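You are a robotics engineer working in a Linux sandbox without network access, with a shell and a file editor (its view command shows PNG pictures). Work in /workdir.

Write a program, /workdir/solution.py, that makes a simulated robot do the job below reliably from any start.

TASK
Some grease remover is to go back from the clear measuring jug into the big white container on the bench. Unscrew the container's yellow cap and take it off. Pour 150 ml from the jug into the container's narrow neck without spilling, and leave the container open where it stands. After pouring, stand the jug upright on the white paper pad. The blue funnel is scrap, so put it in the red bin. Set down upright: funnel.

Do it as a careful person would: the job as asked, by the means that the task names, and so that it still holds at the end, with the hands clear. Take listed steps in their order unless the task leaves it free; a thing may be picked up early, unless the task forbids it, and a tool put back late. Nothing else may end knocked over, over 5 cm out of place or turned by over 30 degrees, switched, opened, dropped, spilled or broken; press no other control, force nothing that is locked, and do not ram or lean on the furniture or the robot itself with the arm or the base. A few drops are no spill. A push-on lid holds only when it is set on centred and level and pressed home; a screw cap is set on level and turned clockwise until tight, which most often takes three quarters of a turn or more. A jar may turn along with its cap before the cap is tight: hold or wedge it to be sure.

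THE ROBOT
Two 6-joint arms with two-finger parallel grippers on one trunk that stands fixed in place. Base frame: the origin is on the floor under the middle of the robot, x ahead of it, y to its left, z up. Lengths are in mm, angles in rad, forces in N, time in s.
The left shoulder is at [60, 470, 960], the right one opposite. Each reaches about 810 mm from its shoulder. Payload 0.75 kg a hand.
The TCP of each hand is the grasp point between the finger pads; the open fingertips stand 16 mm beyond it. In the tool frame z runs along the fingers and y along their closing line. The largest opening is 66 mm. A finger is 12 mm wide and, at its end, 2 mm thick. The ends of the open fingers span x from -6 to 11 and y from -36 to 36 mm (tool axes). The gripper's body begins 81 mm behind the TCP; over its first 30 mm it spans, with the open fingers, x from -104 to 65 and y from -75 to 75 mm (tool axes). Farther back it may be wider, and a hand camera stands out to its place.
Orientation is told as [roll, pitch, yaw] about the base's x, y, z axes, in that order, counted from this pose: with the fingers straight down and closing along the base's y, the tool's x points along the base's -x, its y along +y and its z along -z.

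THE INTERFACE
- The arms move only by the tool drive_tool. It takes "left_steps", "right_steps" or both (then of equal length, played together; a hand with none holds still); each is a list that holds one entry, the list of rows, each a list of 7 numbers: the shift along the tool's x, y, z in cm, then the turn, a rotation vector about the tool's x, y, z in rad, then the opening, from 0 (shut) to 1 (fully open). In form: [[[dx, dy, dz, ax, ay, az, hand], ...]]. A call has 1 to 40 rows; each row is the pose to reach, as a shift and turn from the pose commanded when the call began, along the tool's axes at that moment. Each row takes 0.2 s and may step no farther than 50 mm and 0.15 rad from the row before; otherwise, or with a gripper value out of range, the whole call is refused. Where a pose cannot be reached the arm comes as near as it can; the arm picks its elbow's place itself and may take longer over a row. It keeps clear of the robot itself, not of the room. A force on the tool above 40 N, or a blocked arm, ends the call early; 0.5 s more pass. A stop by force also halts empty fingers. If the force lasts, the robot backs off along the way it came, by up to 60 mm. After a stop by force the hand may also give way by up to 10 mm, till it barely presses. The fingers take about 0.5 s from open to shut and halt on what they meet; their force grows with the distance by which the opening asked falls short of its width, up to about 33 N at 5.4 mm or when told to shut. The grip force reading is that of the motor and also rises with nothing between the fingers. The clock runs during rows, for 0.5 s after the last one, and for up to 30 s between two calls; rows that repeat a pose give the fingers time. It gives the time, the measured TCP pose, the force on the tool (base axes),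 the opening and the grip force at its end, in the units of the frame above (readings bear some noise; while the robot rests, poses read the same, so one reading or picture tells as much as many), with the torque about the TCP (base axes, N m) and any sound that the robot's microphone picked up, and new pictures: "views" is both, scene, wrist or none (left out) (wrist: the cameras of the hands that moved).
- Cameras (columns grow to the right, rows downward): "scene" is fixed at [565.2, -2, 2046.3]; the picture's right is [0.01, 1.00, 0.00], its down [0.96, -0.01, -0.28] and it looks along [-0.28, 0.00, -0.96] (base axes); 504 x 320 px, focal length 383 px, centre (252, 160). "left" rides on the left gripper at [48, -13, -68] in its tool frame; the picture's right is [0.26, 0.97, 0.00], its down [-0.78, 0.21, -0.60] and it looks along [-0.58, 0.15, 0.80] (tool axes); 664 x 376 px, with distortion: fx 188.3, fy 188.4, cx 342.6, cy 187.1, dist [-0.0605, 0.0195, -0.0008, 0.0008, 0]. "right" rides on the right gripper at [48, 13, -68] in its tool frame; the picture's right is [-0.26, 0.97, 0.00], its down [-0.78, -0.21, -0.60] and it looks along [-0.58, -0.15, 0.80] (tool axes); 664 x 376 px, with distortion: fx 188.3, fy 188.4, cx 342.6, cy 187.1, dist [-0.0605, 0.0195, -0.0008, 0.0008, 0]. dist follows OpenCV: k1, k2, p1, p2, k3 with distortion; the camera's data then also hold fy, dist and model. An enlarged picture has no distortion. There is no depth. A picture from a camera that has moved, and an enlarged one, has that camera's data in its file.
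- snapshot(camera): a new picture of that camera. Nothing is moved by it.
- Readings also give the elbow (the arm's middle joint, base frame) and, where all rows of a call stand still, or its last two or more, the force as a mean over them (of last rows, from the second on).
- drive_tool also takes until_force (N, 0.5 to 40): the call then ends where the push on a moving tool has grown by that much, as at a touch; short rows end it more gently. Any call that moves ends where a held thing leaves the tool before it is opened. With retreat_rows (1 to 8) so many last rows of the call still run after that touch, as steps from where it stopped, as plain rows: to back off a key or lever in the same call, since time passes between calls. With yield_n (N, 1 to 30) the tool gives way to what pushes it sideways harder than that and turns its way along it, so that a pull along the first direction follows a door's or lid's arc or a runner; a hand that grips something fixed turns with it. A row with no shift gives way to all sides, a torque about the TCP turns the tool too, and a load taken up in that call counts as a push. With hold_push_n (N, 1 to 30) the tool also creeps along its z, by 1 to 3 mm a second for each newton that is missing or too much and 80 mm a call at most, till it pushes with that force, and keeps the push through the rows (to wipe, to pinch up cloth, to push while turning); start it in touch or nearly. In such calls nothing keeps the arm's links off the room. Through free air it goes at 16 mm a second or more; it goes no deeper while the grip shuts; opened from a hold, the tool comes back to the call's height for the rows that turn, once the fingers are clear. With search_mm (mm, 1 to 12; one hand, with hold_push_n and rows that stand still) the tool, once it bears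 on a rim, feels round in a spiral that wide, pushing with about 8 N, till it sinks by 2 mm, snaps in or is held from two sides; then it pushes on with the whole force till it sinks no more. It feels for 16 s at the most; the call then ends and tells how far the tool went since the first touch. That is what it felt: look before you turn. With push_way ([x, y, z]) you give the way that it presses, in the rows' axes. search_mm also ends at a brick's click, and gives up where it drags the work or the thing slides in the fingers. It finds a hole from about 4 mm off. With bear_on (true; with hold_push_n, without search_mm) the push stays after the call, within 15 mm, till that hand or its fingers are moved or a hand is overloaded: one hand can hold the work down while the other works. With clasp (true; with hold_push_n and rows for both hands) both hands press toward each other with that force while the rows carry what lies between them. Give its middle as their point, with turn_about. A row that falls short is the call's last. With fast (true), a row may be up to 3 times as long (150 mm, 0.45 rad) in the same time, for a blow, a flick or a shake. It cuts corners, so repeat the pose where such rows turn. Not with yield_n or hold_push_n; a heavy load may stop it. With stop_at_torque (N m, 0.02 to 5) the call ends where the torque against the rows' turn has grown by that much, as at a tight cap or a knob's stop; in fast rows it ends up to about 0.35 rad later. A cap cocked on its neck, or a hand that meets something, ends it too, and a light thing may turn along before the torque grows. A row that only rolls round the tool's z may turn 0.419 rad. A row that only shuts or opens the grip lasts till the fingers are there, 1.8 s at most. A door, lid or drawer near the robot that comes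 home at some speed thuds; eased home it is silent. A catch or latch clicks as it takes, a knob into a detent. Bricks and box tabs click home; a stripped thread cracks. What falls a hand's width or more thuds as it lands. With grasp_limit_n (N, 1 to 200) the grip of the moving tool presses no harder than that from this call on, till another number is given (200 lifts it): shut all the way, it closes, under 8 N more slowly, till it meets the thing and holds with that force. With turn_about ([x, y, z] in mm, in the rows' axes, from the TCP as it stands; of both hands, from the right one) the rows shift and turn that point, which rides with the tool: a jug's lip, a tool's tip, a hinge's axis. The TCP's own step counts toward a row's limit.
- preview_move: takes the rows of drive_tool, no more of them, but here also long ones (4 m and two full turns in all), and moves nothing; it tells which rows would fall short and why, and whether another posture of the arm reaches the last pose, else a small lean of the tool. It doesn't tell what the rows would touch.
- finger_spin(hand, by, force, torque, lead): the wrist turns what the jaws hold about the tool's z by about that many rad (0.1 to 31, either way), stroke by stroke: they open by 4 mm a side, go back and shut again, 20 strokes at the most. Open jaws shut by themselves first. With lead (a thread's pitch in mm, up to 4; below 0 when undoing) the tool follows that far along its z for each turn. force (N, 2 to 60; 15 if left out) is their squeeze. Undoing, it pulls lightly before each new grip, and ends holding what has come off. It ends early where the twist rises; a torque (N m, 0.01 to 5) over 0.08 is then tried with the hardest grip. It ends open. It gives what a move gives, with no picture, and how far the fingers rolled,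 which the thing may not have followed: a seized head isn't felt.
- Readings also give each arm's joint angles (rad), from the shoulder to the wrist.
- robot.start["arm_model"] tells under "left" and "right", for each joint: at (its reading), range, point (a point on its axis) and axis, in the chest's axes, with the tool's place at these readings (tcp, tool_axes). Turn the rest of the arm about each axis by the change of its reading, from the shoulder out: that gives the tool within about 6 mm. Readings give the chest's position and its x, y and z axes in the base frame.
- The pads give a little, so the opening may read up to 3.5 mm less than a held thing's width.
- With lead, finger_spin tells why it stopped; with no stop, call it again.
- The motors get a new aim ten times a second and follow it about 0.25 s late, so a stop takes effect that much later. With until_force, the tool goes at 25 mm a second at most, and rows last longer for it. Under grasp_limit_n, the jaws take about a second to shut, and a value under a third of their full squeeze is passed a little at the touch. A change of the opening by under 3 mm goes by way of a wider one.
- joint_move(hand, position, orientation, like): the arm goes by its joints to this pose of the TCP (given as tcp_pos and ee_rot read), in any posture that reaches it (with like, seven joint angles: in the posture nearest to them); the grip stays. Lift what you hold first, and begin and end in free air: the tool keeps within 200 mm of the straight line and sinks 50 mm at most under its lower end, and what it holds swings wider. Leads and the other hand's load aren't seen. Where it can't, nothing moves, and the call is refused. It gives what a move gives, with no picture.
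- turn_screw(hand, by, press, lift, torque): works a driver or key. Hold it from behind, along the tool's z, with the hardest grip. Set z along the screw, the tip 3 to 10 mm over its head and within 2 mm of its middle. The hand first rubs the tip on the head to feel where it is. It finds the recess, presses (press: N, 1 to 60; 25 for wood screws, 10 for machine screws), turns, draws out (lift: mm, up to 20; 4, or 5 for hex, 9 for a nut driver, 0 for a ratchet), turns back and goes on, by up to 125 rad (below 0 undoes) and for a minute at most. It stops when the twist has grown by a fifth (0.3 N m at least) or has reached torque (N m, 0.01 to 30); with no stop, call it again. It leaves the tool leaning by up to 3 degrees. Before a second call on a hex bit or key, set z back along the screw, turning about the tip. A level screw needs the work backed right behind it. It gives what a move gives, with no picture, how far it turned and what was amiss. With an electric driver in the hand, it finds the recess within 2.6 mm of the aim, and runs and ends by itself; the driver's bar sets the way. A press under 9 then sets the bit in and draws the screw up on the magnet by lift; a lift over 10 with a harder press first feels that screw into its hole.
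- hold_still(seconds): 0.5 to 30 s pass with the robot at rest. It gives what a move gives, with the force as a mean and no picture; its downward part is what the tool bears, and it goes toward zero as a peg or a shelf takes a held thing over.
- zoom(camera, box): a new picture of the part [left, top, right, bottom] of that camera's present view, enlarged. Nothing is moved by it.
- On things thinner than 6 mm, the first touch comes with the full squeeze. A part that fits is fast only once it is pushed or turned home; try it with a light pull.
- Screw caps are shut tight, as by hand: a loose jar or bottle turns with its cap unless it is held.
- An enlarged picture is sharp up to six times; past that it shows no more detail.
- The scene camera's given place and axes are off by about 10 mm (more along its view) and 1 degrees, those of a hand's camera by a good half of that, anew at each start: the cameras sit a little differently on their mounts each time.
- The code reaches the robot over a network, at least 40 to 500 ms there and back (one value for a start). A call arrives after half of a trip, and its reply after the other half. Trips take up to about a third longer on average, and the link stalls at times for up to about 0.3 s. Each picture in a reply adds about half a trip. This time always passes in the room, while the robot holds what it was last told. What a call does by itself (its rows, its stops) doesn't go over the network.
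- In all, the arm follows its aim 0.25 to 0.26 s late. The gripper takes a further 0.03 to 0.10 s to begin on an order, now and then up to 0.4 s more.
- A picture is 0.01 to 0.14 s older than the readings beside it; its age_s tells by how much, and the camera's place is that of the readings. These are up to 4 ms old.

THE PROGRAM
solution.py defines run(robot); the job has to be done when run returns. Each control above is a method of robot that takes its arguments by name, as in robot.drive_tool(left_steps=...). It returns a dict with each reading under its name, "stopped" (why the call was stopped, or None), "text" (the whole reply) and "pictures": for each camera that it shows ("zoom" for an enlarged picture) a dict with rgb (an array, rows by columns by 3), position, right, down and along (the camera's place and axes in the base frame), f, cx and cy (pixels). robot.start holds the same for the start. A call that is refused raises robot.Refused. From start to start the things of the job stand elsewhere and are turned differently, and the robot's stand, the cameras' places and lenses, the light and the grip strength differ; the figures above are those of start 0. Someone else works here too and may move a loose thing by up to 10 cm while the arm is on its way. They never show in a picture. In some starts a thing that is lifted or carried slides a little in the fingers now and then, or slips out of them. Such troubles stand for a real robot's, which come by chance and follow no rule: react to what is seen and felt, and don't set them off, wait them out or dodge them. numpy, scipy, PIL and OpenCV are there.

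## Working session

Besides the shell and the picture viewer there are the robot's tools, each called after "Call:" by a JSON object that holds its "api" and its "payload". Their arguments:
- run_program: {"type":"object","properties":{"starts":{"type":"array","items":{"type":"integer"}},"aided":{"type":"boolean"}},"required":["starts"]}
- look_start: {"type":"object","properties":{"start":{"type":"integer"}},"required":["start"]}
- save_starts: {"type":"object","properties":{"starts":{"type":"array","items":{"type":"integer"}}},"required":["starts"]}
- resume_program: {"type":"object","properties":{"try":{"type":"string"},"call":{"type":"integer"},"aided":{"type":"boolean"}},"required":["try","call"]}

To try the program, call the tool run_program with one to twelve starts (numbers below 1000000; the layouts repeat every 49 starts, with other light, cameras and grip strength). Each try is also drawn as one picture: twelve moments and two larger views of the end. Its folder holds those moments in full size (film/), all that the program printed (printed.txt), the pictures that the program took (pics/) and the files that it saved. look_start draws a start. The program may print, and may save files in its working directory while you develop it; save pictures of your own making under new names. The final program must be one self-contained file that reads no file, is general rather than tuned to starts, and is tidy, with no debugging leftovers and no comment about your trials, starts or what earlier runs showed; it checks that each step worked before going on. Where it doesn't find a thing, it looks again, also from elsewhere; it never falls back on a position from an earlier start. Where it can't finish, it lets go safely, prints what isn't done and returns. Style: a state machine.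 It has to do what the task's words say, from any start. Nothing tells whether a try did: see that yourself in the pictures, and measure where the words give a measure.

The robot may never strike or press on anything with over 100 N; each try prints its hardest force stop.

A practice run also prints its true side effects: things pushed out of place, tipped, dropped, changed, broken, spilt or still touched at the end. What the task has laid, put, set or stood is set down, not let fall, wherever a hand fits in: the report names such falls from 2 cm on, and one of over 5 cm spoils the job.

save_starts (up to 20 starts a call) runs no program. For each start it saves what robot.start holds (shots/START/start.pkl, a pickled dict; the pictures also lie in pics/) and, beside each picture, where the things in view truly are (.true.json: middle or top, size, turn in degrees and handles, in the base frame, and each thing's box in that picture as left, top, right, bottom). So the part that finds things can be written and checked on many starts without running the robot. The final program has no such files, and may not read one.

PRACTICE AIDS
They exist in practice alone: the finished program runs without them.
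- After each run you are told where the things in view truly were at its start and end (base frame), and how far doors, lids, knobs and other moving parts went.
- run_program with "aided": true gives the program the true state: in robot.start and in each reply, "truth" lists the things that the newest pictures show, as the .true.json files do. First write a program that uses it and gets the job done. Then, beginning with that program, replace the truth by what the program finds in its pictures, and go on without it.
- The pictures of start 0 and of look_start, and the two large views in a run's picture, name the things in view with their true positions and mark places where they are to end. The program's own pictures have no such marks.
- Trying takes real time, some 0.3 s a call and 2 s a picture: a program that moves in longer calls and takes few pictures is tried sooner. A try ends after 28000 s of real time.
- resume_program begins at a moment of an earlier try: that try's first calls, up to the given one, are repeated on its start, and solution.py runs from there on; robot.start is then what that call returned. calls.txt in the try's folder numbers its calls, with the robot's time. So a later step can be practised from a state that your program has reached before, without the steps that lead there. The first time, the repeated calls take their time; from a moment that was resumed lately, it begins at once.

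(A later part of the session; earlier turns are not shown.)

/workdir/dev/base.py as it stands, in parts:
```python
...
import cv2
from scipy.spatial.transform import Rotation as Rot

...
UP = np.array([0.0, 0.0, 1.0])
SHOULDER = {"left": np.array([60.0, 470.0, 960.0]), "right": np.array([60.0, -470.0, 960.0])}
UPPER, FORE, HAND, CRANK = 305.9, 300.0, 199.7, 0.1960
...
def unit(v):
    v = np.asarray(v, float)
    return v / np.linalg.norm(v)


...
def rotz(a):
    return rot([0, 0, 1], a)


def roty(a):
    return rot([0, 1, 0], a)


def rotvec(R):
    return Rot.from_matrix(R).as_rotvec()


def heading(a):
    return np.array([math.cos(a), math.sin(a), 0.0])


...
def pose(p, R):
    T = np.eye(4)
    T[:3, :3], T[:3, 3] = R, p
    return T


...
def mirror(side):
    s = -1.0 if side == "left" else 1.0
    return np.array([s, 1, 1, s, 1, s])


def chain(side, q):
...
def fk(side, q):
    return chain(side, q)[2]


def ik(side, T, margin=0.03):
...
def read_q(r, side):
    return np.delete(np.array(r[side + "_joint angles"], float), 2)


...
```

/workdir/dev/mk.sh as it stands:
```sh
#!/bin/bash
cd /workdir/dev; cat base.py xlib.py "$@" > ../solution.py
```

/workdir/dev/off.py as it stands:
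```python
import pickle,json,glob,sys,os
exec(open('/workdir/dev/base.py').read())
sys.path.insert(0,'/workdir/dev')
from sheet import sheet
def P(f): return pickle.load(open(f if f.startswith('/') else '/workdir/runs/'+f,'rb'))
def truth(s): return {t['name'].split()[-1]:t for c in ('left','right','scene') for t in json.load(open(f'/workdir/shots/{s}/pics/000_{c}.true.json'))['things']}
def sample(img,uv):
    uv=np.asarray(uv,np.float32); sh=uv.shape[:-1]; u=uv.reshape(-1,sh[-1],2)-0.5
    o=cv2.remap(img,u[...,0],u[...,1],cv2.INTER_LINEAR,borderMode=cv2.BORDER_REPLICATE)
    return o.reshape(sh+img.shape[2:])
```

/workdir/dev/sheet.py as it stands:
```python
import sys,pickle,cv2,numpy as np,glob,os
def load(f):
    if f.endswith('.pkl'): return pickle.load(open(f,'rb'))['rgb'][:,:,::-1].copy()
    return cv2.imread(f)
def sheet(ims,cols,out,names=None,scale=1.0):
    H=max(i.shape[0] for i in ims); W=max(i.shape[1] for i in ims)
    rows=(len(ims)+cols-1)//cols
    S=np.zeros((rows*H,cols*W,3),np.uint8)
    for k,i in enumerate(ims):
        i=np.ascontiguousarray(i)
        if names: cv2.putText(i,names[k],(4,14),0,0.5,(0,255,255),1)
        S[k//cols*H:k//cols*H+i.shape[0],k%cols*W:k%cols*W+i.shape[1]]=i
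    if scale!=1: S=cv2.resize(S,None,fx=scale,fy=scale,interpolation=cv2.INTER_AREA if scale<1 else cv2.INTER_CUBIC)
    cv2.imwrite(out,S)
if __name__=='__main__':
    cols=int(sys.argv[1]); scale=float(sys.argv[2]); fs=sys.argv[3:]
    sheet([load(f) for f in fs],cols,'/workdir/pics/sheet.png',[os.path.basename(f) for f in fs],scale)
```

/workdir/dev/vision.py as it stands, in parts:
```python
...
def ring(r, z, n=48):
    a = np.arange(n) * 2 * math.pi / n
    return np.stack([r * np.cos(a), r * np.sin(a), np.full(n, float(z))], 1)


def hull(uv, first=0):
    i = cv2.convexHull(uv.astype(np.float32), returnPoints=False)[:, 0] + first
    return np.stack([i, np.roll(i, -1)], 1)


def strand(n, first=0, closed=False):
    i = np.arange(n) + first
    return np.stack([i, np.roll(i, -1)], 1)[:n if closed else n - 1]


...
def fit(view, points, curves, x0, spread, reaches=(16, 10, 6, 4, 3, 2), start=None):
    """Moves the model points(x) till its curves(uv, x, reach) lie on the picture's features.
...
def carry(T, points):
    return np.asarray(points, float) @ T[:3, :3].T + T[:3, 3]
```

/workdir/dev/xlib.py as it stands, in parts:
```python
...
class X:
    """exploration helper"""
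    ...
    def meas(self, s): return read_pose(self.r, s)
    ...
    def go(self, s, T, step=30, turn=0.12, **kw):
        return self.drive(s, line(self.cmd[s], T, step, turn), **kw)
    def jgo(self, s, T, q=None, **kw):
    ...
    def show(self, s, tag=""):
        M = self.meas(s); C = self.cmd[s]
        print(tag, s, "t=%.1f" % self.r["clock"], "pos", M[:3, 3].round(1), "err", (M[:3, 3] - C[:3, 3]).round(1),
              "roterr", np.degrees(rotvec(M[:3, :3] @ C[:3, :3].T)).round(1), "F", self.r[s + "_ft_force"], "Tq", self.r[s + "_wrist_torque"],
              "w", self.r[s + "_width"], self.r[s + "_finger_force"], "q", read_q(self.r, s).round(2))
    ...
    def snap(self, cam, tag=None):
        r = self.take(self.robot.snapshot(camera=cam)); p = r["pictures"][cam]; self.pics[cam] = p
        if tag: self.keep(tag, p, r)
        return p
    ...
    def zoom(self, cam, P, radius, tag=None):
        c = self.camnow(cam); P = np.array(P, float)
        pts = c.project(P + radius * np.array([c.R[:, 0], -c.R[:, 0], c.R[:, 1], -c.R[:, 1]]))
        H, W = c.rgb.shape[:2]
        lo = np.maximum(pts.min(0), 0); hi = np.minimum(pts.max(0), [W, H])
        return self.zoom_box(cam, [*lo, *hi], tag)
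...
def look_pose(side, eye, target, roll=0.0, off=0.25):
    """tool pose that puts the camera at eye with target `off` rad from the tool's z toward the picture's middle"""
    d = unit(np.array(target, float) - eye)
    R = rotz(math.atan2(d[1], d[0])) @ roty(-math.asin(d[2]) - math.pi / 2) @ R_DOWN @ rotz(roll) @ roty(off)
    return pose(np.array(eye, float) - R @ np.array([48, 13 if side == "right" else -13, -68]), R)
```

View /workdir/pics/sheet.png

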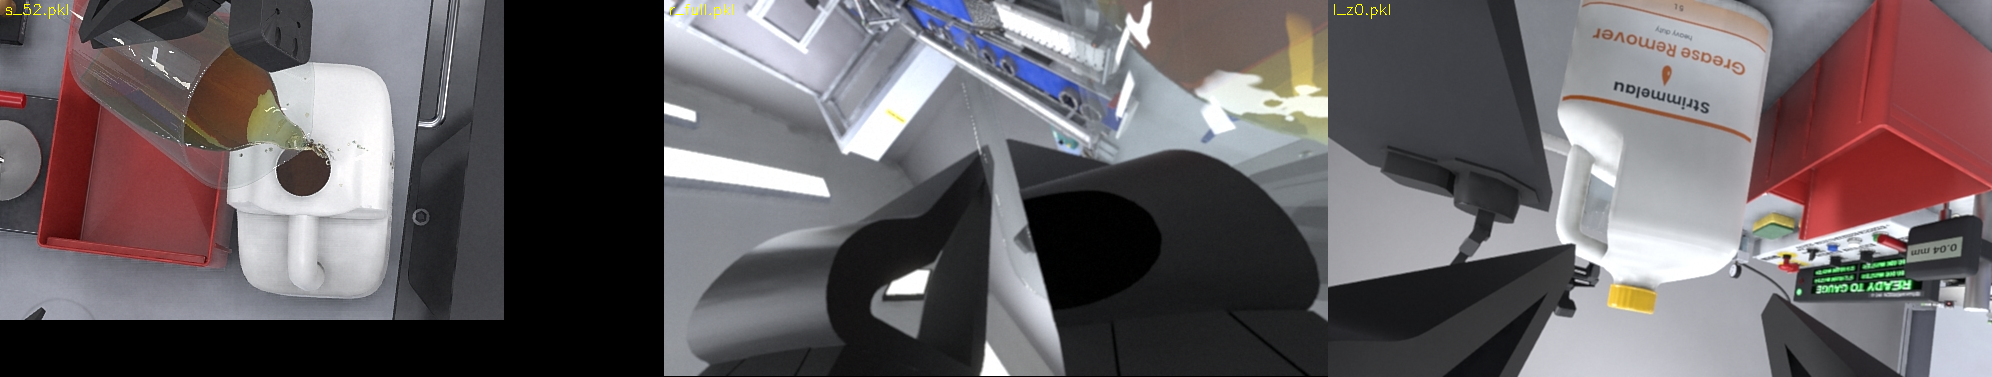

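```bash
cd /workdir/dev; cat > jug.py <<'E'


JUG_LIP = np.array([-70.0, 0.0, 144.0])
JUG_MIDDLE = np.array([0.0, 0.0, 70.0])
JUG_FLOOR = 4.6
MARK_HEIGHTS = (37.7, 52.8, 67.3, 81.4, 95.1, 108.4, 121.3)


def jug_wall(z):
    return 50.1 + 0.067 * z


def jug_rim(n=96):
    a = np.linspace(-math.pi, math.pi, n, endpoint=False)
    spout = np.exp(-(a / math.radians(17.5)) ** 2)
    r = 58.6 + 11.4 * spout
    return np.stack([-r * np.cos(a), r * np.sin(a), 144.5 - 0.5 * spout], 1)


def jug_marks():
    """For each mark of the scale four points along it, then a short stroke across each of its ends."""
    points = []
    for k, z in enumerate(MARK_HEIGHTS):
        first, last = -110.5, -100.5 if k % 2 else -93.0
        a = np.radians([*np.linspace(first + 1, last - 1, 4), first, first, last, last])
        h = z + np.array([0, 0, 0, 0, -0.3, 0.3, -0.3, 0.3])
        points.append(np.stack([jug_wall(h) * np.cos(a), jug_wall(h) * np.sin(a), h], 1))
    return np.vstack(points)


JUG = np.vstack([jug_rim(), ring(jug_wall(1.5), 1.5), ring(jug_wall(110), 110), jug_marks()])
SLICES = np.linspace(JUG_FLOOR, 144, 141)[:-1] + (144 - JUG_FLOOR) / 280


def volume(level, slope):
    """Millilitres below a surface that cuts the jug's axis at level and rises by slope toward the spout."""
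    r = 48.3 + 0.0635 * SLICES
    d = np.clip((SLICES - level) / (max(slope, 0.02) * r), -1, 1)
    return (r * r * (np.arccos(d) - d * np.sqrt(1 - d * d))).sum() * (144 - JUG_FLOOR) / 140e3


def brim_volume(tilt):
    return volume(JUG_LIP[2] + (JUG_LIP[0] + 1) * math.tan(tilt), math.tan(tilt))


def brim_tilt(ml):
    return brentq(lambda tilt: brim_volume(tilt) - np.clip(ml, 20, 900), 0.2, 1.45)


def liquid(ml, up, n=64):
    """The corners of the liquid in the jug's frame: a ring on the floor, then the ring of the surface."""
    g = np.array([up[0], up[1], 0.0]) / up[2]
    level = brentq(lambda z: volume(z, np.linalg.norm(g)) - max(ml, 5), -600, 300, xtol=1e-6)
    e = ring(1, 0, n)
    room = level - JUG_FLOOR - 48.3 * (e @ g)
    low = e * 48.3 + UP * JUG_FLOOR
    top = low + np.clip(room / (1 + 0.058 * (e @ g)), 0, 139)[:, None] * (e * 0.058 + UP)
    dry = np.minimum(room, 0)[:, None] * g / max(g @ g, 1e-9)
    return np.vstack([low + dry, top + dry])


def pour_pose(lip, azimuth, tilt):
    """The jug's pose with its lip at that place, pouring toward azimuth."""
    R = rotz(azimuth + math.pi) @ roty(-tilt)
    return pose(np.array(lip, float) - R @ JUG_LIP, R)
E
sed -i 's/^from scipy.spatial.transform import Rotation as Rot/from scipy.optimize import brentq\nfrom scipy.spatial.transform import Rotation as Rot/' base.py
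python3 - <<'E'
exec(open('/workdir/dev/off.py').read()); exec(open('/workdir/dev/vision.py').read()); exec(open('/workdir/dev/jug.py').read())
print([round(volume(z,0)) for z in MARK_HEIGHTS]); print([(t,round(brim_volume(math.radians(t)))) for t in range(50,78,2)])
for s in range(39):
    t=truth(s); g=lambda k: t[k].get('centre') if k in t else None
    c=t['container']
    if abs(c['yaw']-90)>25: print(s,'con',c['centre'][:2],c['yaw'],'bin',g('bin')[:2],'jug',g('jug')[:2],t['jug']['yaw'])
E
cat > e10.py <<'E'

def run(robot):
    np.set_printoptions(suppress=True)
    x = X(robot); s = "right"; h = "left"
    x.hand[s] = 0.0
    x.cmd[s] = fk(s, [0.9238322955657617, 0.18779468151874285, 1.1321328495385359, -0.27186411440968594, 0.6612304565424812, -0.6234889190887952])
    x.snap("scene"); x.snap("left")
    neck = np.array([307, 48, 1083.0]); psi = math.radians(160)
    J = pose(np.array([405, -9, 1141.0]) - rotz(math.radians(-22)) @ roty(-math.radians(53)) @ [14, 0, 72.5], rotz(math.radians(-22)) @ roty(-math.radians(53)))
    G = np.linalg.inv(J) @ x.meas(s)
    print("lip", carry(J, JUG_LIP) - neck)
    tg = neck - 60 * heading(psi) + [0, 0, 25]
    x.jgo(h, look_pose(h, tg + 300 * heading(psi - math.pi / 2) + [0, 0, 25], tg, off=0.25)); x.show(h)
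    def qof(T): return min(ik(s, T, 0), key=lambda q: np.abs(q - read_q(x.r, s)).sum())
    def step(T, n=3, sp=0.03):
        for k in range(n):
            q0 = read_q(x.r, s); d = qof(T) - q0
            if k and np.linalg.norm(T[:3, 3] - x.meas(s)[:3, 3]) < 2: break
            x.go(s, fk(s, qof(x.cmd[s]) + d), step=8, turn=sp)
            q = read_q(x.r, s)
            print("  ask", np.degrees(d).round(1), "got", np.degrees(q - q0).round(1), "lag", np.degrees(qof(x.cmd[s]) - q).round(1), "err", (x.meas(s)[:3, 3] - T[:3, 3]).round(1))
    def pics(tag, mid):
        x.zoom(h, mid, 85, "l_" + tag); x.zoom("scene", mid, 100, "s_" + tag)
        print(tag, x.r["clock"], [(t["centre"], t.get("yaw"), t.get("tilt")) for k, t in x.truth.items() if k.split()[-1] in ("container", "jug")])
    for th, up in ((30, 90), (0, 165), (30, 90), (45, 45), (52, 25)):
        Jg = pour_pose(neck - 8 * heading(psi) + [0, 0, up], psi, math.radians(th))
        step(Jg @ G); pics("%d_%d" % (th, x.r["clock"]), carry(Jg, JUG_MIDDLE))
    x.zoom(h, neck, 40, "l_neck"); x.zoom("scene", neck, 50, "s_neck"); x.snap(h, "l_full"); x.snap("scene", "s_full")
    x.zoom("scene", x.meas(h)[:3, 3] - 70 * x.meas(h)[:3, 2], 130, "s_hand")
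    print("G", G.tolist(), "q", qof(x.cmd[s]).tolist())
E
./mk.sh vision.py jug.py e10.py
```

```text
[256, 381, 504, 629, 754, 879, 1004]
[(50, 477), (52, 429), (54, 382), (56, 336), (58, 292), (60, 251), (62, 212), (64, 176), (66, 142), (68, 112), (70, 84), (72, 60), (74, 39), (76, 22)]Traceback (most recent call last):
  File "<stdin>", line 6, in <module>
TypeError: 'NoneType' object is not subscriptable
```

Call:
{"api": "resume_program", "payload": {"try": "012_start2", "call": 127, "aided": true}}

```text
start 2: the program ran to its end; ended at 180 s after 29 calls; force stops 4, the hardest at 40 N; side effects: jug tipped; jug is still touched; picture: runs/014_start2/film.png
truly, at the start (base frame, mm): grease remover container middle [309.0, 50.0, 941.0], turned 90.0 degrees; measuring jug middle [309.0, -240.0, 872.0], turned -90.0 degrees; inspection pad middle [522.0, -287.0, 804.0], turned -95.0 degrees; funnel middle [337.0, 340.0, 862.0], turned 154.0 degrees; reject bin top [464.0, 10.0, 804.0], turned 0.0 degrees; steel ring middle [607.0, 490.0, 893.0], turned -20.0 degrees; air valve middle [592.0, -450.0, 860.0], turned to 0.0 degrees (shut 0.0, open 90.0); lid middle [309.0, 50.0, 1075.0], turned 90.0 degrees
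truly, at the end (base frame, mm): grease remover container middle [307.0, 48.0, 941.0], turned 94.0 degrees; measuring jug middle [417.0, 9.0, 1131.0], turned -16.0 degrees; inspection pad middle [522.0, -287.0, 804.0], turned -95.0 degrees; funnel middle [337.0, 340.0, 862.0], turned 154.0 degrees; height gauge lever middle [607.0, 7.0, 938.0], turned to -0.0 degrees (shut 0.0, open 60.0); reject bin middle [464.0, 10.0, 862.0], turned 0.0 degrees; height gauge middle [629.0, 50.0, 905.0], turned -90.0 degrees; gauge platen middle [609.0, 50.0, 838.0], slid to -0.0 (shut 0.0, open 55.0); steel ring middle [607.0, 490.0, 893.0], turned -20.0 degrees; rubber stamp middle [629.0, -95.0, 839.0], turned -90.0 degrees; steel ring middle [695.0, 490.0, 893.0], turned -65.0 degrees
truly, parts that move: air valve turns from 0 (shut) to 90 (open) degrees: 0 at the start, 0 to 0 on the way, 0 at the end; height gauge lever turns from 0 (shut) to 60 (open) degrees: -0 at the start, -0 to -0 on the way, -0 at the end; gauge platen slides from 0 (shut) to 55 (open) mm: -0 at the start, -0 to -0 on the way, -0 at the end; gauge start button slides from 0 (shut) to 4 (open) mm: -0 at the start, -0 to -0 on the way, -0 at the end; mastering button slides from 0 (shut) to 4 (open) mm: -0 at the start, -0 to -0 on the way, -0 at the end; reset button slides from 0 (shut) to 4 (open) mm: -0 at the start, -0 to -0 on the way, -0 at the end
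.2  2. ]
  ask [-0.1 -0.2  0.8  0.4 -0.2  0.7] got [-0.1  0.   0.3  0.6  0.   0.8] lag [ 0.   0.  -0.1  0.4 -0.5  1.7] err [-0.6  0.1  1.2]
0_165 165.7 [([307.0, 48.0, 941.0], 94.0, 0), ([393.0, 16.0, 1181.0], -16.0, 3)]
STOP stopped in row 8 (right hand): the force on the tool passed its limit at 40 N (the readings are from after the stop); the commanded pose is now the measured one
  ask [  5.7  -8.4  12.6 -21.  -14.6 -13.3] got [ 1.8 -0.3  3.6 -7.4 -3.5 -4.9] lag [ 0.  -0.   0.2  0.  -0.2 -0.1] err [  3.2   6.5 -38.9]
STOP stopped in row 7 (right hand): the force on the tool passed its limit at 40 N (the readings are from after the stop); the commanded pose is now the measured one
  ask [  3.9  -8.1   9.  -13.7 -11.1  -8.4] got [ 1.3 -0.5  2.9 -5.6 -2.8 -3.7] lag [-0.   0.   0.1  0.  -0.   0.1] err [  9.5   7.1 -54.1]
STOP stopped in row 5 (right hand): the force on the tool passed its limit at 40 N (the readings are from after the stop); the commanded pose is now the measured one
  ask [ 2.6 -7.6  6.1 -8.1 -8.3 -4.7] got [ 0.7 -0.2  2.2 -2.8 -2.1 -2.3] lag [ 0.  -0.1  0.1 -0.  -0.2 -0. ] err [ 13.    8.6 -65. ]
30_171 171.4 [([307.0, 48.0, 941.0], 94.0, 0), ([421.0, 15.0, 1104.0], -14.0, 23)]
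STOP stopped in row 5 (right hand): the force on the tool passed its limit at 40 N (the readings are from after the stop); the commanded pose is now the measured one
  ask [  6.7 -13.6  16.9 -19.3 -18.7  -3.5] got [ 1.  -0.5  4.  -3.3 -3.2 -2.1] lag [-0.  -0.   0.1  0.  -0.1  0.1] err [ 28.4   5.8 -81.8]
  ask [  5.7 -13.1  13.  -16.  -15.5  -1.4] got [  5.4 -10.5  12.5 -15.3 -15.1  -1.8] lag [ 0.3 -2.7  0.5 -0.7 -0.5  0.5] err [  7.7   6.4 -25.7]
  ask [ 0.3 -2.6  0.5 -0.7 -0.4  0.4] got [ 0.2 -3.   1.  -0.9 -0.7  0.8] lag [ 0.4 -2.3  0.  -0.4 -0.2  0.1] err [ 0.1 -1.4  0.5]
45_177 177.8 [([307.0, 48.0, 941.0], 94.0, 0), ([419.0, 7.0, 1139.0], -17.0, 46)]
  ask [ 2.8 -2.   5.1 -8.7 -5.   2.1] got [ 2.8 -1.9  4.9 -8.4 -4.9  1.6] lag [ 0.4 -2.3  0.2 -0.8 -0.2  0.6] err [ 0.1 -0.   0.6]
52_179 179.6 [([307.0, 48.0, 941.0], 94.0, 0), ([417.0, 9.0, 1131.0], -16.0, 53)]
G [[-0.06805415341533298, -0.9916502763039365, -0.10953703350579279, 94.39718577250642], [-0.5816935556561057, -0.049760247167880974, 0.8118845515896633, 10.788539746928649], [-0.8105561297720719, 0.1189691023254285, -0.5734501836958487, 86.27824117912121], [0.0, 0.0, 0.0, 1.0]] q [0.9224516652935719, 0.26453294505263486, 1.0612598844042098, -0.20338634571198477, 0.671022041162994, -0.6930567891836815]
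```

```bash
cd /workdir/dev; head -14 ../runs/014_start2/printed.txt | cut -c1-250; ls ../runs/014_start2; python3 - <<'E'
exec(open('/workdir/dev/off.py').read())
import glob
for f in sorted(glob.glob('/workdir/runs/014_start2/l_*.pkl')):
    r=P(f)['reading']; print(f[-14:],r['right_ft_force'],r['right_wrist_torque'],r['right_joint angles'])
fs=sorted(glob.glob('/workdir/runs/014_start2/l_[0-9]*.pkl'))+['/workdir/runs/014_start2/l_neck.pkl']
sheet([cv2.rotate(P(f)['rgb'][:,:,::-1],cv2.ROTATE_180) for f in fs],3,'/workdir/pics/sheet.png',[f[-12:] for f in fs],0.8)
E
```

```text
lip [ -1.81588599 -16.6717643   33.94439131]
 left t=155.6 pos [ 449.2  228.6 1157.6] err [-1.7 -1.2  1.5] roterr [-0.5  0.4  0. ] F [-16.7, 1.4, -6.4] Tq [-0.14, -0.13, 0.39] w 66.0 0.1 q [ 0.14  0.35  1.22  1.24  1.77 -1.64]
  ask [ -8.3  13.1 -23.1  27.8  17.5  -5.6] got [ -8.6  10.4 -22.   28.1  16.5  -6.7] lag [-0.1  0.5 -1.6  0.3 -0.   1. ] err [-4.8 -9.2 23.6]
  ask [ 0.3  2.6 -1.1 -0.2  1.   1.1] got [ 0.1  2.8 -1.3 -0.2  1.   1.1] lag [ 0.1  0.3 -1.3  0.2  0.   1. ] err [ 1.6 -0.7 -0. ]
30_160 160.4 [([307.0, 48.0, 941.0], 94.0, 0), ([418.0, 8.0, 1156.0], -17.0, 31)]
  ask [ -5.5   8.1 -11.9  20.8  14.4  13.2] got [ -5.4   8.3 -12.7  20.4  14.6  12.5] lag [ 0.   0.2 -0.6  0.6 -0.2  1.7] err [-0.3 -0.2  2. ]
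  ask [-0.1 -0.2  0.8  0.4 -0.2  0.7] got [-0.1  0.   0.3  0.6  0.   0.8] lag [ 0.   0.  -0.1  0.4 -0.5  1.7] err [-0.6  0.1  1.2]
0_165 165.7 [([307.0, 48.0, 941.0], 94.0, 0), ([393.0, 16.0, 1181.0], -16.0, 3)]
STOP stopped in row 8 (right hand): the force on the tool passed its limit at 40 N (the readings are from after the stop); the commanded pose is now the measured one
  ask [  5.7  -8.4  12.6 -21.  -14.6 -13.3] got [ 1.8 -0.3  3.6 -7.4 -3.5 -4.9] lag [ 0.  -0.   0.2  0.  -0.2 -0.1] err [  3.2   6.5 -38.9]
STOP stopped in row 7 (right hand): the force on the tool passed its limit at 40 N (the readings are from after the stop); the commanded pose is now the measured one
  ask [  3.9  -8.1   9.  -13.7 -11.1  -8.4] got [ 1.3 -0.5  2.9 -5.6 -2.8 -3.7] lag [-0.   0.   0.1  0.  -0.   0.1] err [  9.5   7.1 -54.1]
STOP stopped in row 5 (right hand): the force on the tool passed its limit at 40 N (the readings are from after the stop); the commanded pose is now the measured one
  ask [ 2.6 -7.6  6.1 -8.1 -8.3 -4.7] got [ 0.7 -0.2  2.2 -2.8 -2.1 -2.3] lag [ 0.  -0.1  0.1 -0.  -0.2 -0. ] err [ 13.    8.6 -65. ]
calls.txt
film
film.png
l_0_165.pkl
l_30_160.pkl
l_30_171.pkl
l_45_177.pkl
l_52_179.pkl
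l_full.pkl
l_neck.pkl
pics
printed.txt
s_0_165.pkl
s_30_160.pkl
s_30_171.pkl
s_45_177.pkl
s_52_179.pkl
s_full.pkl
s_hand.pkl
s_neck.pkl
solution.py
t2/l_0_165.pkl [3.7, 4.6, 4.4] [-0.23, -0.5, -0.01] [0.686, 0.6, 0.0, 0.517, 0.572, 1.239, -0.487]
2/l_30_160.pkl [-21.2, -20.7, -23.3] [0.23, -0.47, 0.0] [0.782, 0.456, 0.0, 0.733, 0.206, 0.984, -0.719]
2/l_30_171.pkl [-24.5, -22.9, -19.8] [0.22, -0.53, -0.09] [0.752, 0.583, 0.0, 0.668, 0.297, 1.093, -0.677]
2/l_45_177.pkl [19.8, 22.8, 9.8] [-0.37, -0.01, -0.06] [0.867, 0.339, 0.0, 0.972, -0.044, 0.761, -0.731]
2/l_52_179.pkl [18.7, 21.9, 8.3] [-0.3, 0.13, -0.06] [0.915, 0.305, 0.0, 1.058, -0.19, 0.675, -0.703]
rt2/l_full.pkl [18.7, 21.9, 8.3] [-0.3, 0.13, -0.06] [0.915, 0.305, 0.0, 1.058, -0.19, 0.675, -0.703]
rt2/l_neck.pkl [18.7, 21.9, 8.3] [-0.3, 0.13, -0.06] [0.915, 0.305, 0.0, 1.058, -0.19, 0.675, -0.703]
```

View /workdir/pics/sheet.png

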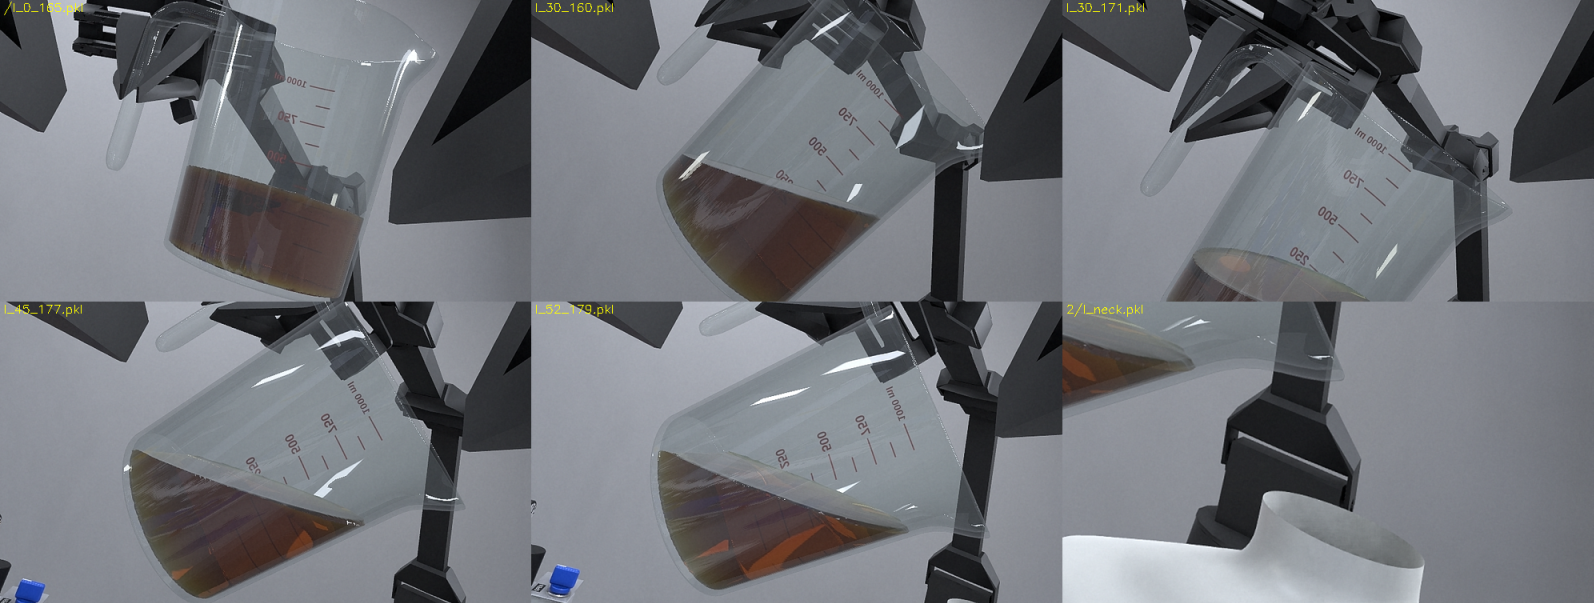

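```bash
cd /workdir/dev; cat > fr.py <<'E'
exec(open('/workdir/dev/off.py').read())
np.set_printoptions(suppress=True,linewidth=200)
def jac(side,q):
    T=fk(side,q); J=np.zeros((6,6))
    for i in range(6):
        d=np.zeros(6); d[i]=1e-5; U=fk(side,q+d)
        J[:3,i]=(U[:3,3]-T[:3,3])/1e-5/1000; J[3:,i]=rotvec(U[:3,:3]@T[:3,:3].T)/1e-5
    return J
if __name__=='__main__':
  seen=set(); rows=[]
  for f in sorted(glob.glob('/workdir/runs/*/*.pkl')):
    d=P(f); r=d.get('reading')
    if not r or 'cmd' not in d: continue
    for s in ('left','right'):
        q=read_q(r,s); key=(s,)+tuple(q.round(2))
        if key in seen or abs(q[0])<0.01: continue
        seen.add(key)
        tau=jac(s,q).T@np.r_[r[s+'_ft_force'],r[s+'_wrist_torque']]
        e,w,T=chain(s,q); so=ik(s,d['cmd'][s],0)
        lag=np.degrees(min(so,key=lambda a:abs(a-q).sum())-q) if so else q*0
        S=SHOULDER[s]; u=heading(q[0]*mirror(s)[0])
        rows.append((f[14:24],s[0],round((e-S)@u),round((w-S)@u),round((T[:3,3]-S)@u),round(q[2]-CRANK,2),round(np.linalg.norm(r[s+'_ft_force'])),tau.round(1),lag.round(1)))
  for r in sorted(rows,key=lambda r:r[3]): print(*r)
E
python3 fr.py
```

```text
011_start2 r -116 140 276 2.51 8 [-0.   2.1  2.8  0.3  0.4 -0. ] [-0.5 -0.8 -0.9  0.9  0.5 -1.9]
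011_start2 r -117 154 208 2.41 11 [-1.2  0.9  4.2  0.6  1.7 -0.1] [-0.1 -0.  -0.6  0.7  0.9 -1.4]
011_start2 r 13 162 210 2.58 12 [ 0.8  1.1 -1.4 -0.6 -1.8 -0. ] [ 0.3 -1.4  0.6  0.9  0.4 -1.4]
012_start2 r 62 180 268 2.53 10 [-0.8 -1.   1.7  0.7  0.9  0. ] [-0.6  1.4 -0.5 -0.9  0.  -0.1]
012_start2 r 60 180 267 2.53 14 [-1.  -0.8  3.2  1.2  1.2  0. ] [-0.8  1.6 -0.6 -1.1 -0.1  0.5]
012_start2 r -12 181 265 2.48 17 [ 0.3  4.9  4.8  1.4 -1.8 -0.4] [-0.3 -0.6 -0.9 -0.5  0.   1. ]
004_start0 r -47 183 189 2.42 10 [-1.3  1.  -1.7  0.4 -1.6 -0. ] [-0.3 -0.5  0.1  0.2  0.2 -0.3]
004_start0 r -46 186 191 2.41 11 [-1.5  0.7 -2.5  0.8 -1.7 -0. ] [-0.6 -0.8  0.7  0.5 -0.1 -0.3]
013_start2 l -85 207 387 1.62 15 [-1.2  0.2 -3.9  0.2 -2.2  0. ] [ 0.4 -1.   0.6 -0.7 -1.   0.5]
004_start0 l -41 231 353 2.14 7 [-0.4 -1.9 -2.1 -0.2 -0.2  0. ] [ 0.1  0.5  0.3 -0.1 -0.5  0.2]
004_start0 l -50 246 300 1.89 12 [-2.3  0.7 -2.9  0.3 -2.  -0. ] [-0.1 -0.8  0.4  1.  -0.1 -0.4]
008_start2 l -20 255 299 2.05 7 [-0.6 -1.4 -2.2  0.9  0.1 -0. ] [ 0.1  0.7  0.3  1.  -0.1 -0.4]
011_start2 l -17 261 319 2.01 5 [-0.7  1.4  0.3 -0.2 -0.9  0. ] [-0.1 -1.  -0.3 -0.5  0.2  0.3]
011_start2 l -17 261 318 2.01 5 [-0.6  1.3 -0.  -0.  -1.   0. ] [-0.1 -1.  -0.3 -0.5  0.1  0.3]
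012_start2 l -18 261 318 2.0 6 [-1.   1.3 -0.1 -0.  -1.1  0. ] [ 0.   0.2  0.   0.1 -0.  -0.1]
005_start1 r -25 275 472 1.7 13 [-0.9 -1.9  1.9 -0.2 -0.2 -0.1] [-0.3  0.3 -0.4 -0.3  0.5  0.7]
005_start1 r -24 275 473 1.7 13 [-0.4 -1.2  2.4 -0.1 -0.   0. ] [-0.4  0.2 -0.1  1.5  0.6 -1.3]
005_start1 r -24 275 473 1.7 2 [-0.4 -1.1 -0.5 -0.  -0.1 -0.1] [-0.2  0.2 -0.1 -1.8  0.5  2. ]
004_start0 r 19 285 265 1.99 7 [ 0.4 -1.5 -1.4  0.9  0.8  0. ] [-0.3  0.4  0.7  0.6 -0.2 -0.6]
008_start2 l 58 297 401 2.03 12 [ 1.4 -0.5  3.1 -1.1  1.4 -0. ] [ 0.2  0.5 -0.7  0.9  0.3 -0.1]
008_start2 l 60 299 403 2.02 11 [ 0.1 -0.8  2.3 -0.7  0.6  0. ] [ 0.4  0.2 -0.1  1.5  0.4 -0.6]
008_start2 l 60 299 403 2.02 4 [ 0.  -1.2 -0.3 -0.1  0.4 -0.1] [-0.1  0.1 -0.1  1.   0.3 -0.1]
008_start2 l 60 299 404 2.02 1 [-0.  -0.1  0.  -0.1  0.1 -0.1] [-0.1  0.  -0.1  0.8  0.3  0.1]
008_start2 l 60 299 404 2.02 2 [ 0.5 -0.5  0.1 -0.   0.4  0. ] [-0.1  0.  -0.1  0.7  0.3  0.2]
013_start2 l 0 300 356 1.58 14 [-2.2  1.7 -2.3  1.  -2.1 -0. ] [-0.4 -1.2  1.   0.7 -0.5 -0.8]
005_start1 r 78 309 250 2.0 7 [-0.  -1.5 -1.7  0.9  0.6  0. ] [-0.3  0.3  0.6  0.1 -0.1 -0.4]
005_start1 r 141 315 239 2.04 6 [-0.4 -1.5 -1.9  1.  -0.1  0. ] [-0.4  0.8  0.6  0.1  0.4 -0.5]
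013_start2 l 37 325 402 1.16 16 [-2.3  0.4 -3.2  0.9 -2.8  0.1] [ 0.7 -1.6  0.6 -0.6 -1.2 -0.3]
013_start2 l 91 341 434 0.69 22 [ 1.9  1.7  4.5 -0.7  3.9 -0. ] [ 0.6  0.4 -0.6 -0.7  0.   0.3]
005_start1 r 168 359 281 1.87 13 [ 2.2 -0.5  3.2 -1.   1.8 -0. ] [ 0.3  1.  -1.1 -0.3  0.5  0.2]
007_start2 r 96 396 484 1.19 17 [-2.2  0.8  4.7  1.   3.6  0. ] [ 0.  -0.3 -0.4  0.1 -0.6  0.2]
012_start2 r 111 406 542 1.02 24 [ 2.5  3.1  6.9 -1.4  4.2 -0.4] [ 0.3  0.9 -2.   0.3  0.2  1.7]
012_start2 r 118 414 592 1.02 15 [ 0.1  6.7  6.6  0.6  2.5 -0.1] [-0.2 -1.4 -1.4  0.1 -0.2  0.2]
012_start2 r 125 419 595 0.94 12 [ 0.8  5.5  1.9  0.1 -0.  -0.1] [-0.4 -2.1 -0.5  0.5 -1.  -0.2]
007_start2 r 126 425 527 1.2 8 [ 0.9 -2.8 -3.  -0.7 -0.8  0. ] [-0.3 -0.5  0.7  0.1 -0.8  0.2]
012_start2 r 136 429 603 0.9 3 [-0.2  0.5 -0.2 -0.4 -0.1 -0.3] [-0.  -0.1 -0.1  0.4 -0.9  0.7]
012_start2 l 130 429 417 1.2 10 [ 1.8 -0.9  1.4 -0.8  1.5 -0. ] [ 0.4  1.2 -0.4  0.   0.1  0.1]
012_start2 l 131 430 417 1.2 7 [ 1.7 -1.1  0.7 -0.3  1.2 -0. ] [ 0.5  1.1 -0.4  0.   0.1  0.1]
014_start2 r 147 440 618 0.86 30 [-0.3  2.2 -4.3 -0.3 -3.7 -0.1] [ 0.4 -2.3  0.2 -0.8 -0.2  0.6]
008_start2 r 147 444 520 0.93 21 [-2.7  1.6  5.3  0.9  4.4  0. ] [-0.  -0.1 -0.8  0.3 -0.5  0.3]
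014_start2 r 156 446 621 0.78 32 [-0.1  1.6 -4.8 -0.3 -4.3 -0.2] [ 0.4 -2.3  0.  -0.4 -0.2  0.1]
007_start2 r 154 451 560 1.16 19 [-1.4 -0.2  4.3  1.   3.4  0.1] [-0.4 -0.1 -0.4  0.1 -0.7 -0.2]
007_start2 r 154 452 563 1.16 9 [-0.8 -2.3  0.4 -0.2  1.1 -0. ] [-0.4 -0.1 -0.   0.9 -0.2 -0.2]
013_start2 l 214 459 450 0.18 20 [ 2.9 -0.   1.   0.1  3.3 -0. ] [ 0.4 -2.1  3.5 -1.3 -0.6 -2. ]
014_start2 l 160 460 419 1.01 9 [ 1.6 -1.3  0.8 -0.1  1.5 -0.1] [-0.  -0.   0.3 -0.3 -0.3 -0.4]
014_start2 l 160 460 420 1.01 5 [ 1.   0.   0.9 -0.3  0.9 -0. ] [-0.  -0.   0.4 -0.2 -0.3 -0.6]
013_start2 l 168 463 424 1.18 17 [ 3.3 -2.   1.6 -1.5  2.5  0.1] [-0.3  0.4 -0.4  0.3  0.5 -0.6]
014_start2 r 186 464 627 0.54 38 [ 1.2  6.9  9.7 -0.5  6.7 -0.2] [ 0.1  0.3 -1.3  0.2  0.   1. ]
008_start2 r 167 466 559 0.97 23 [-3.2  1.5  5.6  0.7  4.2  0. ] [-0.   0.1 -1.1  0.3  0.3  0.1]
008_start2 r 167 467 559 0.98 22 [-2.6  1.4  5.5  0.9  4.1  0. ] [ 0.   0.  -0.9  0.1  0.2  0.2]
013_start2 l 170 468 434 0.86 8 [ 0.7  2.2  1.9 -1.2  1.3 -0.1] [ 0.2 -1.4 -0.3 -0.4 -0.5 -0.2]
008_start2 r 169 469 558 0.98 22 [-2.8  1.6  5.6  0.8  4.   0. ] [ 0.1  0.1 -1.1  0.1  0.3  0.3]
008_start2 r 170 470 558 0.99 22 [-2.8  1.4  5.4  0.8  3.9  0. ] [-0.   0.  -1.2  0.6  0.3 -0.2]
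008_start2 r 170 470 558 0.98 17 [-2.3  0.1  3.5  0.4  3.1  0. ] [-0.  -0.  -0.7  0.2 -0.1  0.2]
014_start2 r 219 488 616 0.32 7 [ 0.1 -1.6 -1.9 -0.1 -1.5 -0.4] [ 0.   0.  -0.1  0.4 -0.5  1.7]
014_start2 r 215 500 640 0.47 39 [ 1.7  6.1  9.2 -0.6  7.  -0.2] [ 0.  -0.1  0.1 -0.  -0.2 -0. ]
```

```bash
cd /workdir/dev; cat > fr2.py <<'E'
__name__='x'; exec(open('fr.py').read())
seen=set(); rows=[]
for f in sorted(glob.glob('/workdir/runs/*/*.pkl')):
    d=P(f); r=d.get('reading')
    if not r or 'cmd' not in d: continue
    for s in ('left','right'):
        q=read_q(r,s); key=(s,)+tuple(q.round(1))+(round(r[s+'_ft_force'][0]/5),)
        if key in seen or abs(q[0])<0.01: continue
        seen.add(key)
        e,w,T=chain(s,q); S=SHOULDER[s]; u=heading(q[0]*mirror(s)[0]); n=np.cross(UP,u); F=np.array(r[s+'_ft_force'])
        load=s=='right' and f[14:17] in('012','013','014') and T[2,3]>920
        if load: F=F+[0,0,4.5]
        tau=np.array([np.cross(w-S,F)[2],np.cross(w-S,F)@n,np.cross(w-e,F)@n])/1000
        if np.linalg.norm(F)>11: rows.append((round((w-S)@u),round(q[2]-CRANK,2),round(np.linalg.norm(F)),tau.round(1),'L' if load else ''))
for r in sorted(rows,key=lambda r:r[0]): print(*r,end=' | ')
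E
python3 fr2.py; cd /workdir; python3 dev/sheet.py 3 1 runs/014_start2/s_hand.pkl runs/014_start2/s_52_179.pkl runs/014_start2/s_full.pkl
```

```text
154 2.41 11 [-0.2 -0.8  2.6]  | 162 2.58 12 [-0.6  1.6 -0.9]  | 180 2.53 14 [ 0.6 -1.4  2.6]  | 181 2.48 13 [0.2 2.4 2.3] L | 186 2.41 11 [ 0.1  1.7 -1.5]  | 207 1.62 15 [ 0.4  2.2 -1.9]  | 246 1.89 12 [ 0.7  2.  -1.6]  | 275 1.7 13 [-0.9 -2.5  1.3]  | 275 1.7 13 [-0.6 -2.1  1.5]  | 297 2.03 12 [ 0.3 -1.5  2.1]  | 300 1.58 14 [ 0.1  2.3 -1.7]  | 325 1.16 16 [ 0.4  2.  -1.7]  | 341 0.69 22 [-0.  -1.2  1.6]  | 359 1.87 13 [ 0.5 -1.6  2.2]  | 396 1.19 17 [ 0.1 -1.9  2. ]  | 406 1.02 22 [ 0.6 -2.3  2. ] L | 414 1.02 11 [0.2 2.1 2.6] L | 440 0.86 32 [-0.6  3.9 -2. ] L | 444 0.93 21 [-0.1 -1.9  1.9]  | 446 0.78 33 [-0.2  3.9 -1.8] L | 451 1.16 19 [ 0.9 -2.8  1.6]  | 459 0.18 20 [-0.2 -1.   0. ]  | 460 1.02 14 [-0.4 -1.5  1.3]  | 463 1.18 17 [-0.6 -1.6  2. ]  | 464 0.54 35 [ 0.1 -1.8  1.9] L | 466 0.97 23 [-0.8 -1.9  2.2]  | 500 0.47 37 [ 0.  -2.8  1.2] L | 
```

View /workdir/pics/sheet.png

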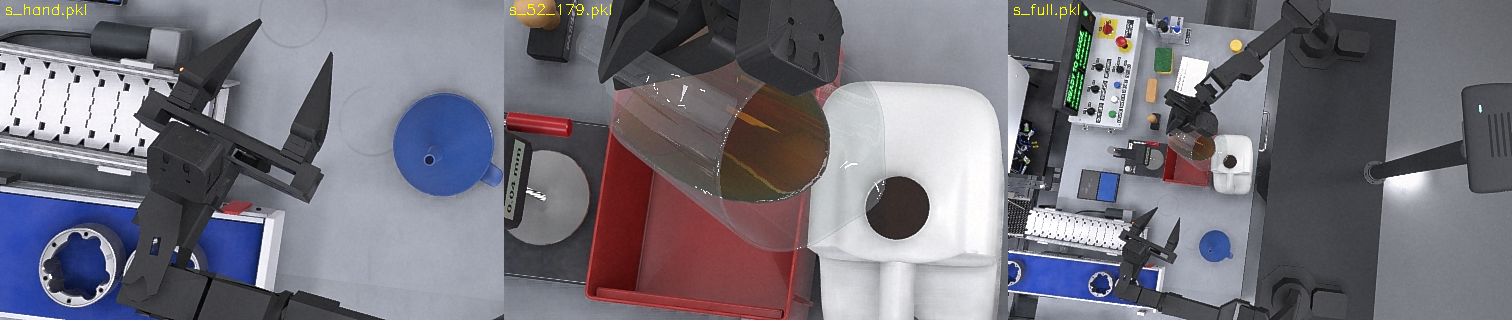

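```bash
cd /workdir/dev; cat > lay.py <<'E'
exec(open('/workdir/dev/off.py').read())
L={}
for s in range(39):
    t={}
    for c in ('left','right','scene'):
        for o in json.load(open(f'/workdir/shots/{s}/pics/000_{c}.true.json'))['things']: t[o['name'].split()[-1]]=o
    g=lambda k:(*[int(v) for v in (t[k].get('centre') or t[k].get('top'))[:2]],int(t[k].get('yaw',0))) if k in t else None
    L[s]={k:g(k) for k in ('container','jug','pad','funnel','bin')}
    c=np.array(L[s]['container'][:2])
    print(s,*[str(v).replace(' ','') for v in L[s].values()],round(np.linalg.norm(c-[60,-470])))
json.dump(L,open('layouts.json','w'))
E
python3 lay.py
```

```text
0 (353,58,-164) (339,-191,-72) (527,-143,-30) (514,403,168) (555,90,0) 604
1 (292,50,90) (306,-253,91) (447,-253,-98) (291,258,-177) (447,10,0) 569
2 (309,50,90) (309,-240,-90) (522,-287,-95) (337,340,154) (464,10,0) 577
3 (380,0,90) (395,-270,81) (570,-256,0) (400,234,21) (535,-40,0) 569
4 (284,100,90) (284,-165,-90) (438,-141,-177) (408,296,-145) (439,60,0) 612
5 (398,50,90) (391,-175,-84) (481,-392,17) (531,273,-30) (553,10,0) 620
6 (283,-56,-92) (305,-243,7) (410,-480,126) (331,193,-50) (467,-40,0) 470
7 (308,50,90) (304,-236,-108) (411,-447,45) (476,255,125) (463,10,0) 576
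8 (299,50,90) (314,-286,-90) (475,-434,97) (544,214,-13) (454,10,0) 572
9 (285,50,90) (338,-225,21) (454,-397,-10) (368,278,145) (440,10,0) 567
10 (350,24,90) (327,-334,20) (517,-288,-108) (388,296,-79) (505,-16,0) 573
11 (339,97,84) (363,-242,-48) (568,-171,158) (445,302,-99) (555,40,0) 632
12 (360,0,90) (350,-287,-85) (527,-269,-13) (523,193,8) (515,-40,0) 558
13 (280,-12,94) (282,-299,-100) (465,-376,24) (306,295,71) (475,10,0) 508
14 (296,50,90) (385,-238,147) (434,-433,-101) (492,264,106) (451,10,0) 571
15 (397,6,-87) (382,-248,98) (594,-275,2) (495,328,-99) (562,10,0) 583
16 (305,-47,59) (299,-243,0) (505,-391,97) (444,204,-86) (505,-11,0) 489
17 (354,50,90) (354,-215,-90) (482,-442,159) (352,228,-91) (509,10,0) 597
18 (318,40,74) (384,-172,-2) (465,-384,-55) (365,255,24) (505,39,0) 572
19 (307,52,-10) (326,-275,-94) (526,-158,-168) (393,319,-36) (505,42,0) 577
20 (291,50,90) (291,-215,-90) (463,-371,114) (285,291,-174) (446,10,0) 569
21 (286,128,-85) (307,-150,126) (537,-283,-17) (514,289,-49) (505,42,0) 639
22 (329,50,90) (394,-229,85) (449,-445,-167) (395,341,36) (484,10,0) 585
23 (311,100,90) (394,-172,108) (429,-397,-93) (362,379,71) (466,60,0) 623
24 (295,51,-82) (284,-170,-90) (418,-263,90) (397,290,-28) (471,10,0) 572
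25 (331,80,-92) (363,-165,-90) (535,-303,-75) (389,303,148) (518,60,0) 613
26 (437,59,92) (447,-224,-50) (652,-237,-89) (517,264,-18) (605,34,0) 650
27 (284,0,90) (291,-298,-85) (462,-469,-69) (365,198,-30) (439,-40,0) 521
28 (308,29,-104) (323,-245,166) (518,-268,175) (344,232,16) (505,-19,0) 557
29 (293,67,-94) (286,-237,-85) (445,-384,70) (388,373,-82) (465,60,0) 585
30 (356,23,124) (354,-272,-179) (537,-317,-11) (449,344,-108) (555,42,0) 575
31 (306,50,90) (317,-225,-170) (450,-401,-103) (373,352,-142) (461,10,0) 575
32 (312,-29,-176) (352,-297,143) (542,-302,78) (457,190,-161) (505,-27,0) 508
33 (292,50,90) (273,-168,88) (475,-217,-22) (407,297,93) (447,10,0) 569
34 (421,50,90) (403,-217,13) (570,-388,-13) (516,277,-109) (576,10,0) 633
35 (345,0,90) (342,-300,103) (526,-280,-78) (364,195,-81) (500,-40,0) 550
36 (304,50,90) (300,-287,-82) (481,-335,-67) (545,261,97) (459,10,0) 574
37 (400,32,90) (376,-297,157) (606,-252,-79) (554,261,7) (555,-8,0) 606
38 (355,0,90) (387,-315,-9) (518,-489,113) (327,195,90) (510,-40,0) 555
```

```bash
cd /workdir/dev; cat > track.py <<'E'


def best_fit(view, points, curves, x0, spread, tries, reaches=(16, 10, 6, 4, 3, 2), weights=None):
    """The best of several fits that begin at scattered values."""
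    rng = np.random.default_rng(0)
    best = (-1.0, None, None)
    for k in range(tries):
        start = np.array(x0) + rng.normal(size=len(x0)) * spread * (0.6 if k else 0)
        x, found = fit(view, points, curves, x0, spread, reaches, start)
        score = sum(v * (weights or {}).get(name, 1) for name, v in found.items())
        if score > best[0]:
            best = (score, x, found)
    return best[1:]


def jug_points(J, ml, up):
    return carry(J, np.vstack([JUG, liquid(ml, up @ J[:3, :3])]))


def jug_curves(view, J):
    """The outlines of a jug seen from the side."""
    low = len(JUG)
    marks = 192 + 8 * np.arange(7)[:, None]
    eye = (view.p - J[:3, 3]) @ J[:3, :3]
    near = ring(1, 0, 64) @ unit(eye * [1, 1, 0]) > 0.17

    def curves(uv, x, reach):
        surface = strand(64, low + 64, True)
        body = hull(np.vstack([uv[low:low + 64], uv[low + 64:]]), low)
        out = [("liquid", "brown", body[(body < low + 64).any(1)]), ("level", "brown", surface[near & np.roll(near, -1)])]
        if reach <= 10:
            out += [("rim", "glint", strand(96, 0, True)), ("marks", "tick", (marks[:, None] + strand(4)).reshape(-1, 2))]
        if reach <= 6:
            out += [("ends", "tickend", np.vstack([marks + [4, 5], marks + [7, 6]]))]
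        if reach <= 4:
            wall = hull(uv[96:192], 96)
            out += [("wall", "edge", wall[(wall < 144).any(1)]), ("far", "edge", surface[~near])]
        return out
    return curves
E
python3 - <<'E'
exec(open('/workdir/dev/off.py').read())
d=P('014_start2/l_52_179.pkl'); a=cv2.rotate(d['rgb'][:,:,::-1],cv2.ROTATE_180); d=P('014_start2/l_0_165.pkl'); b=cv2.rotate(d['rgb'][:,:,::-1],cv2.ROTATE_180)
sheet([cv2.resize(a[120:377,130:600],None,fx=2,fy=2,interpolation=cv2.INTER_CUBIC),cv2.resize(b[120:377,170:520],None,fx=2,fy=2,interpolation=cv2.INTER_CUBIC)],2,'/workdir/pics/sheet.png')
E
```

```text
(no output)
```

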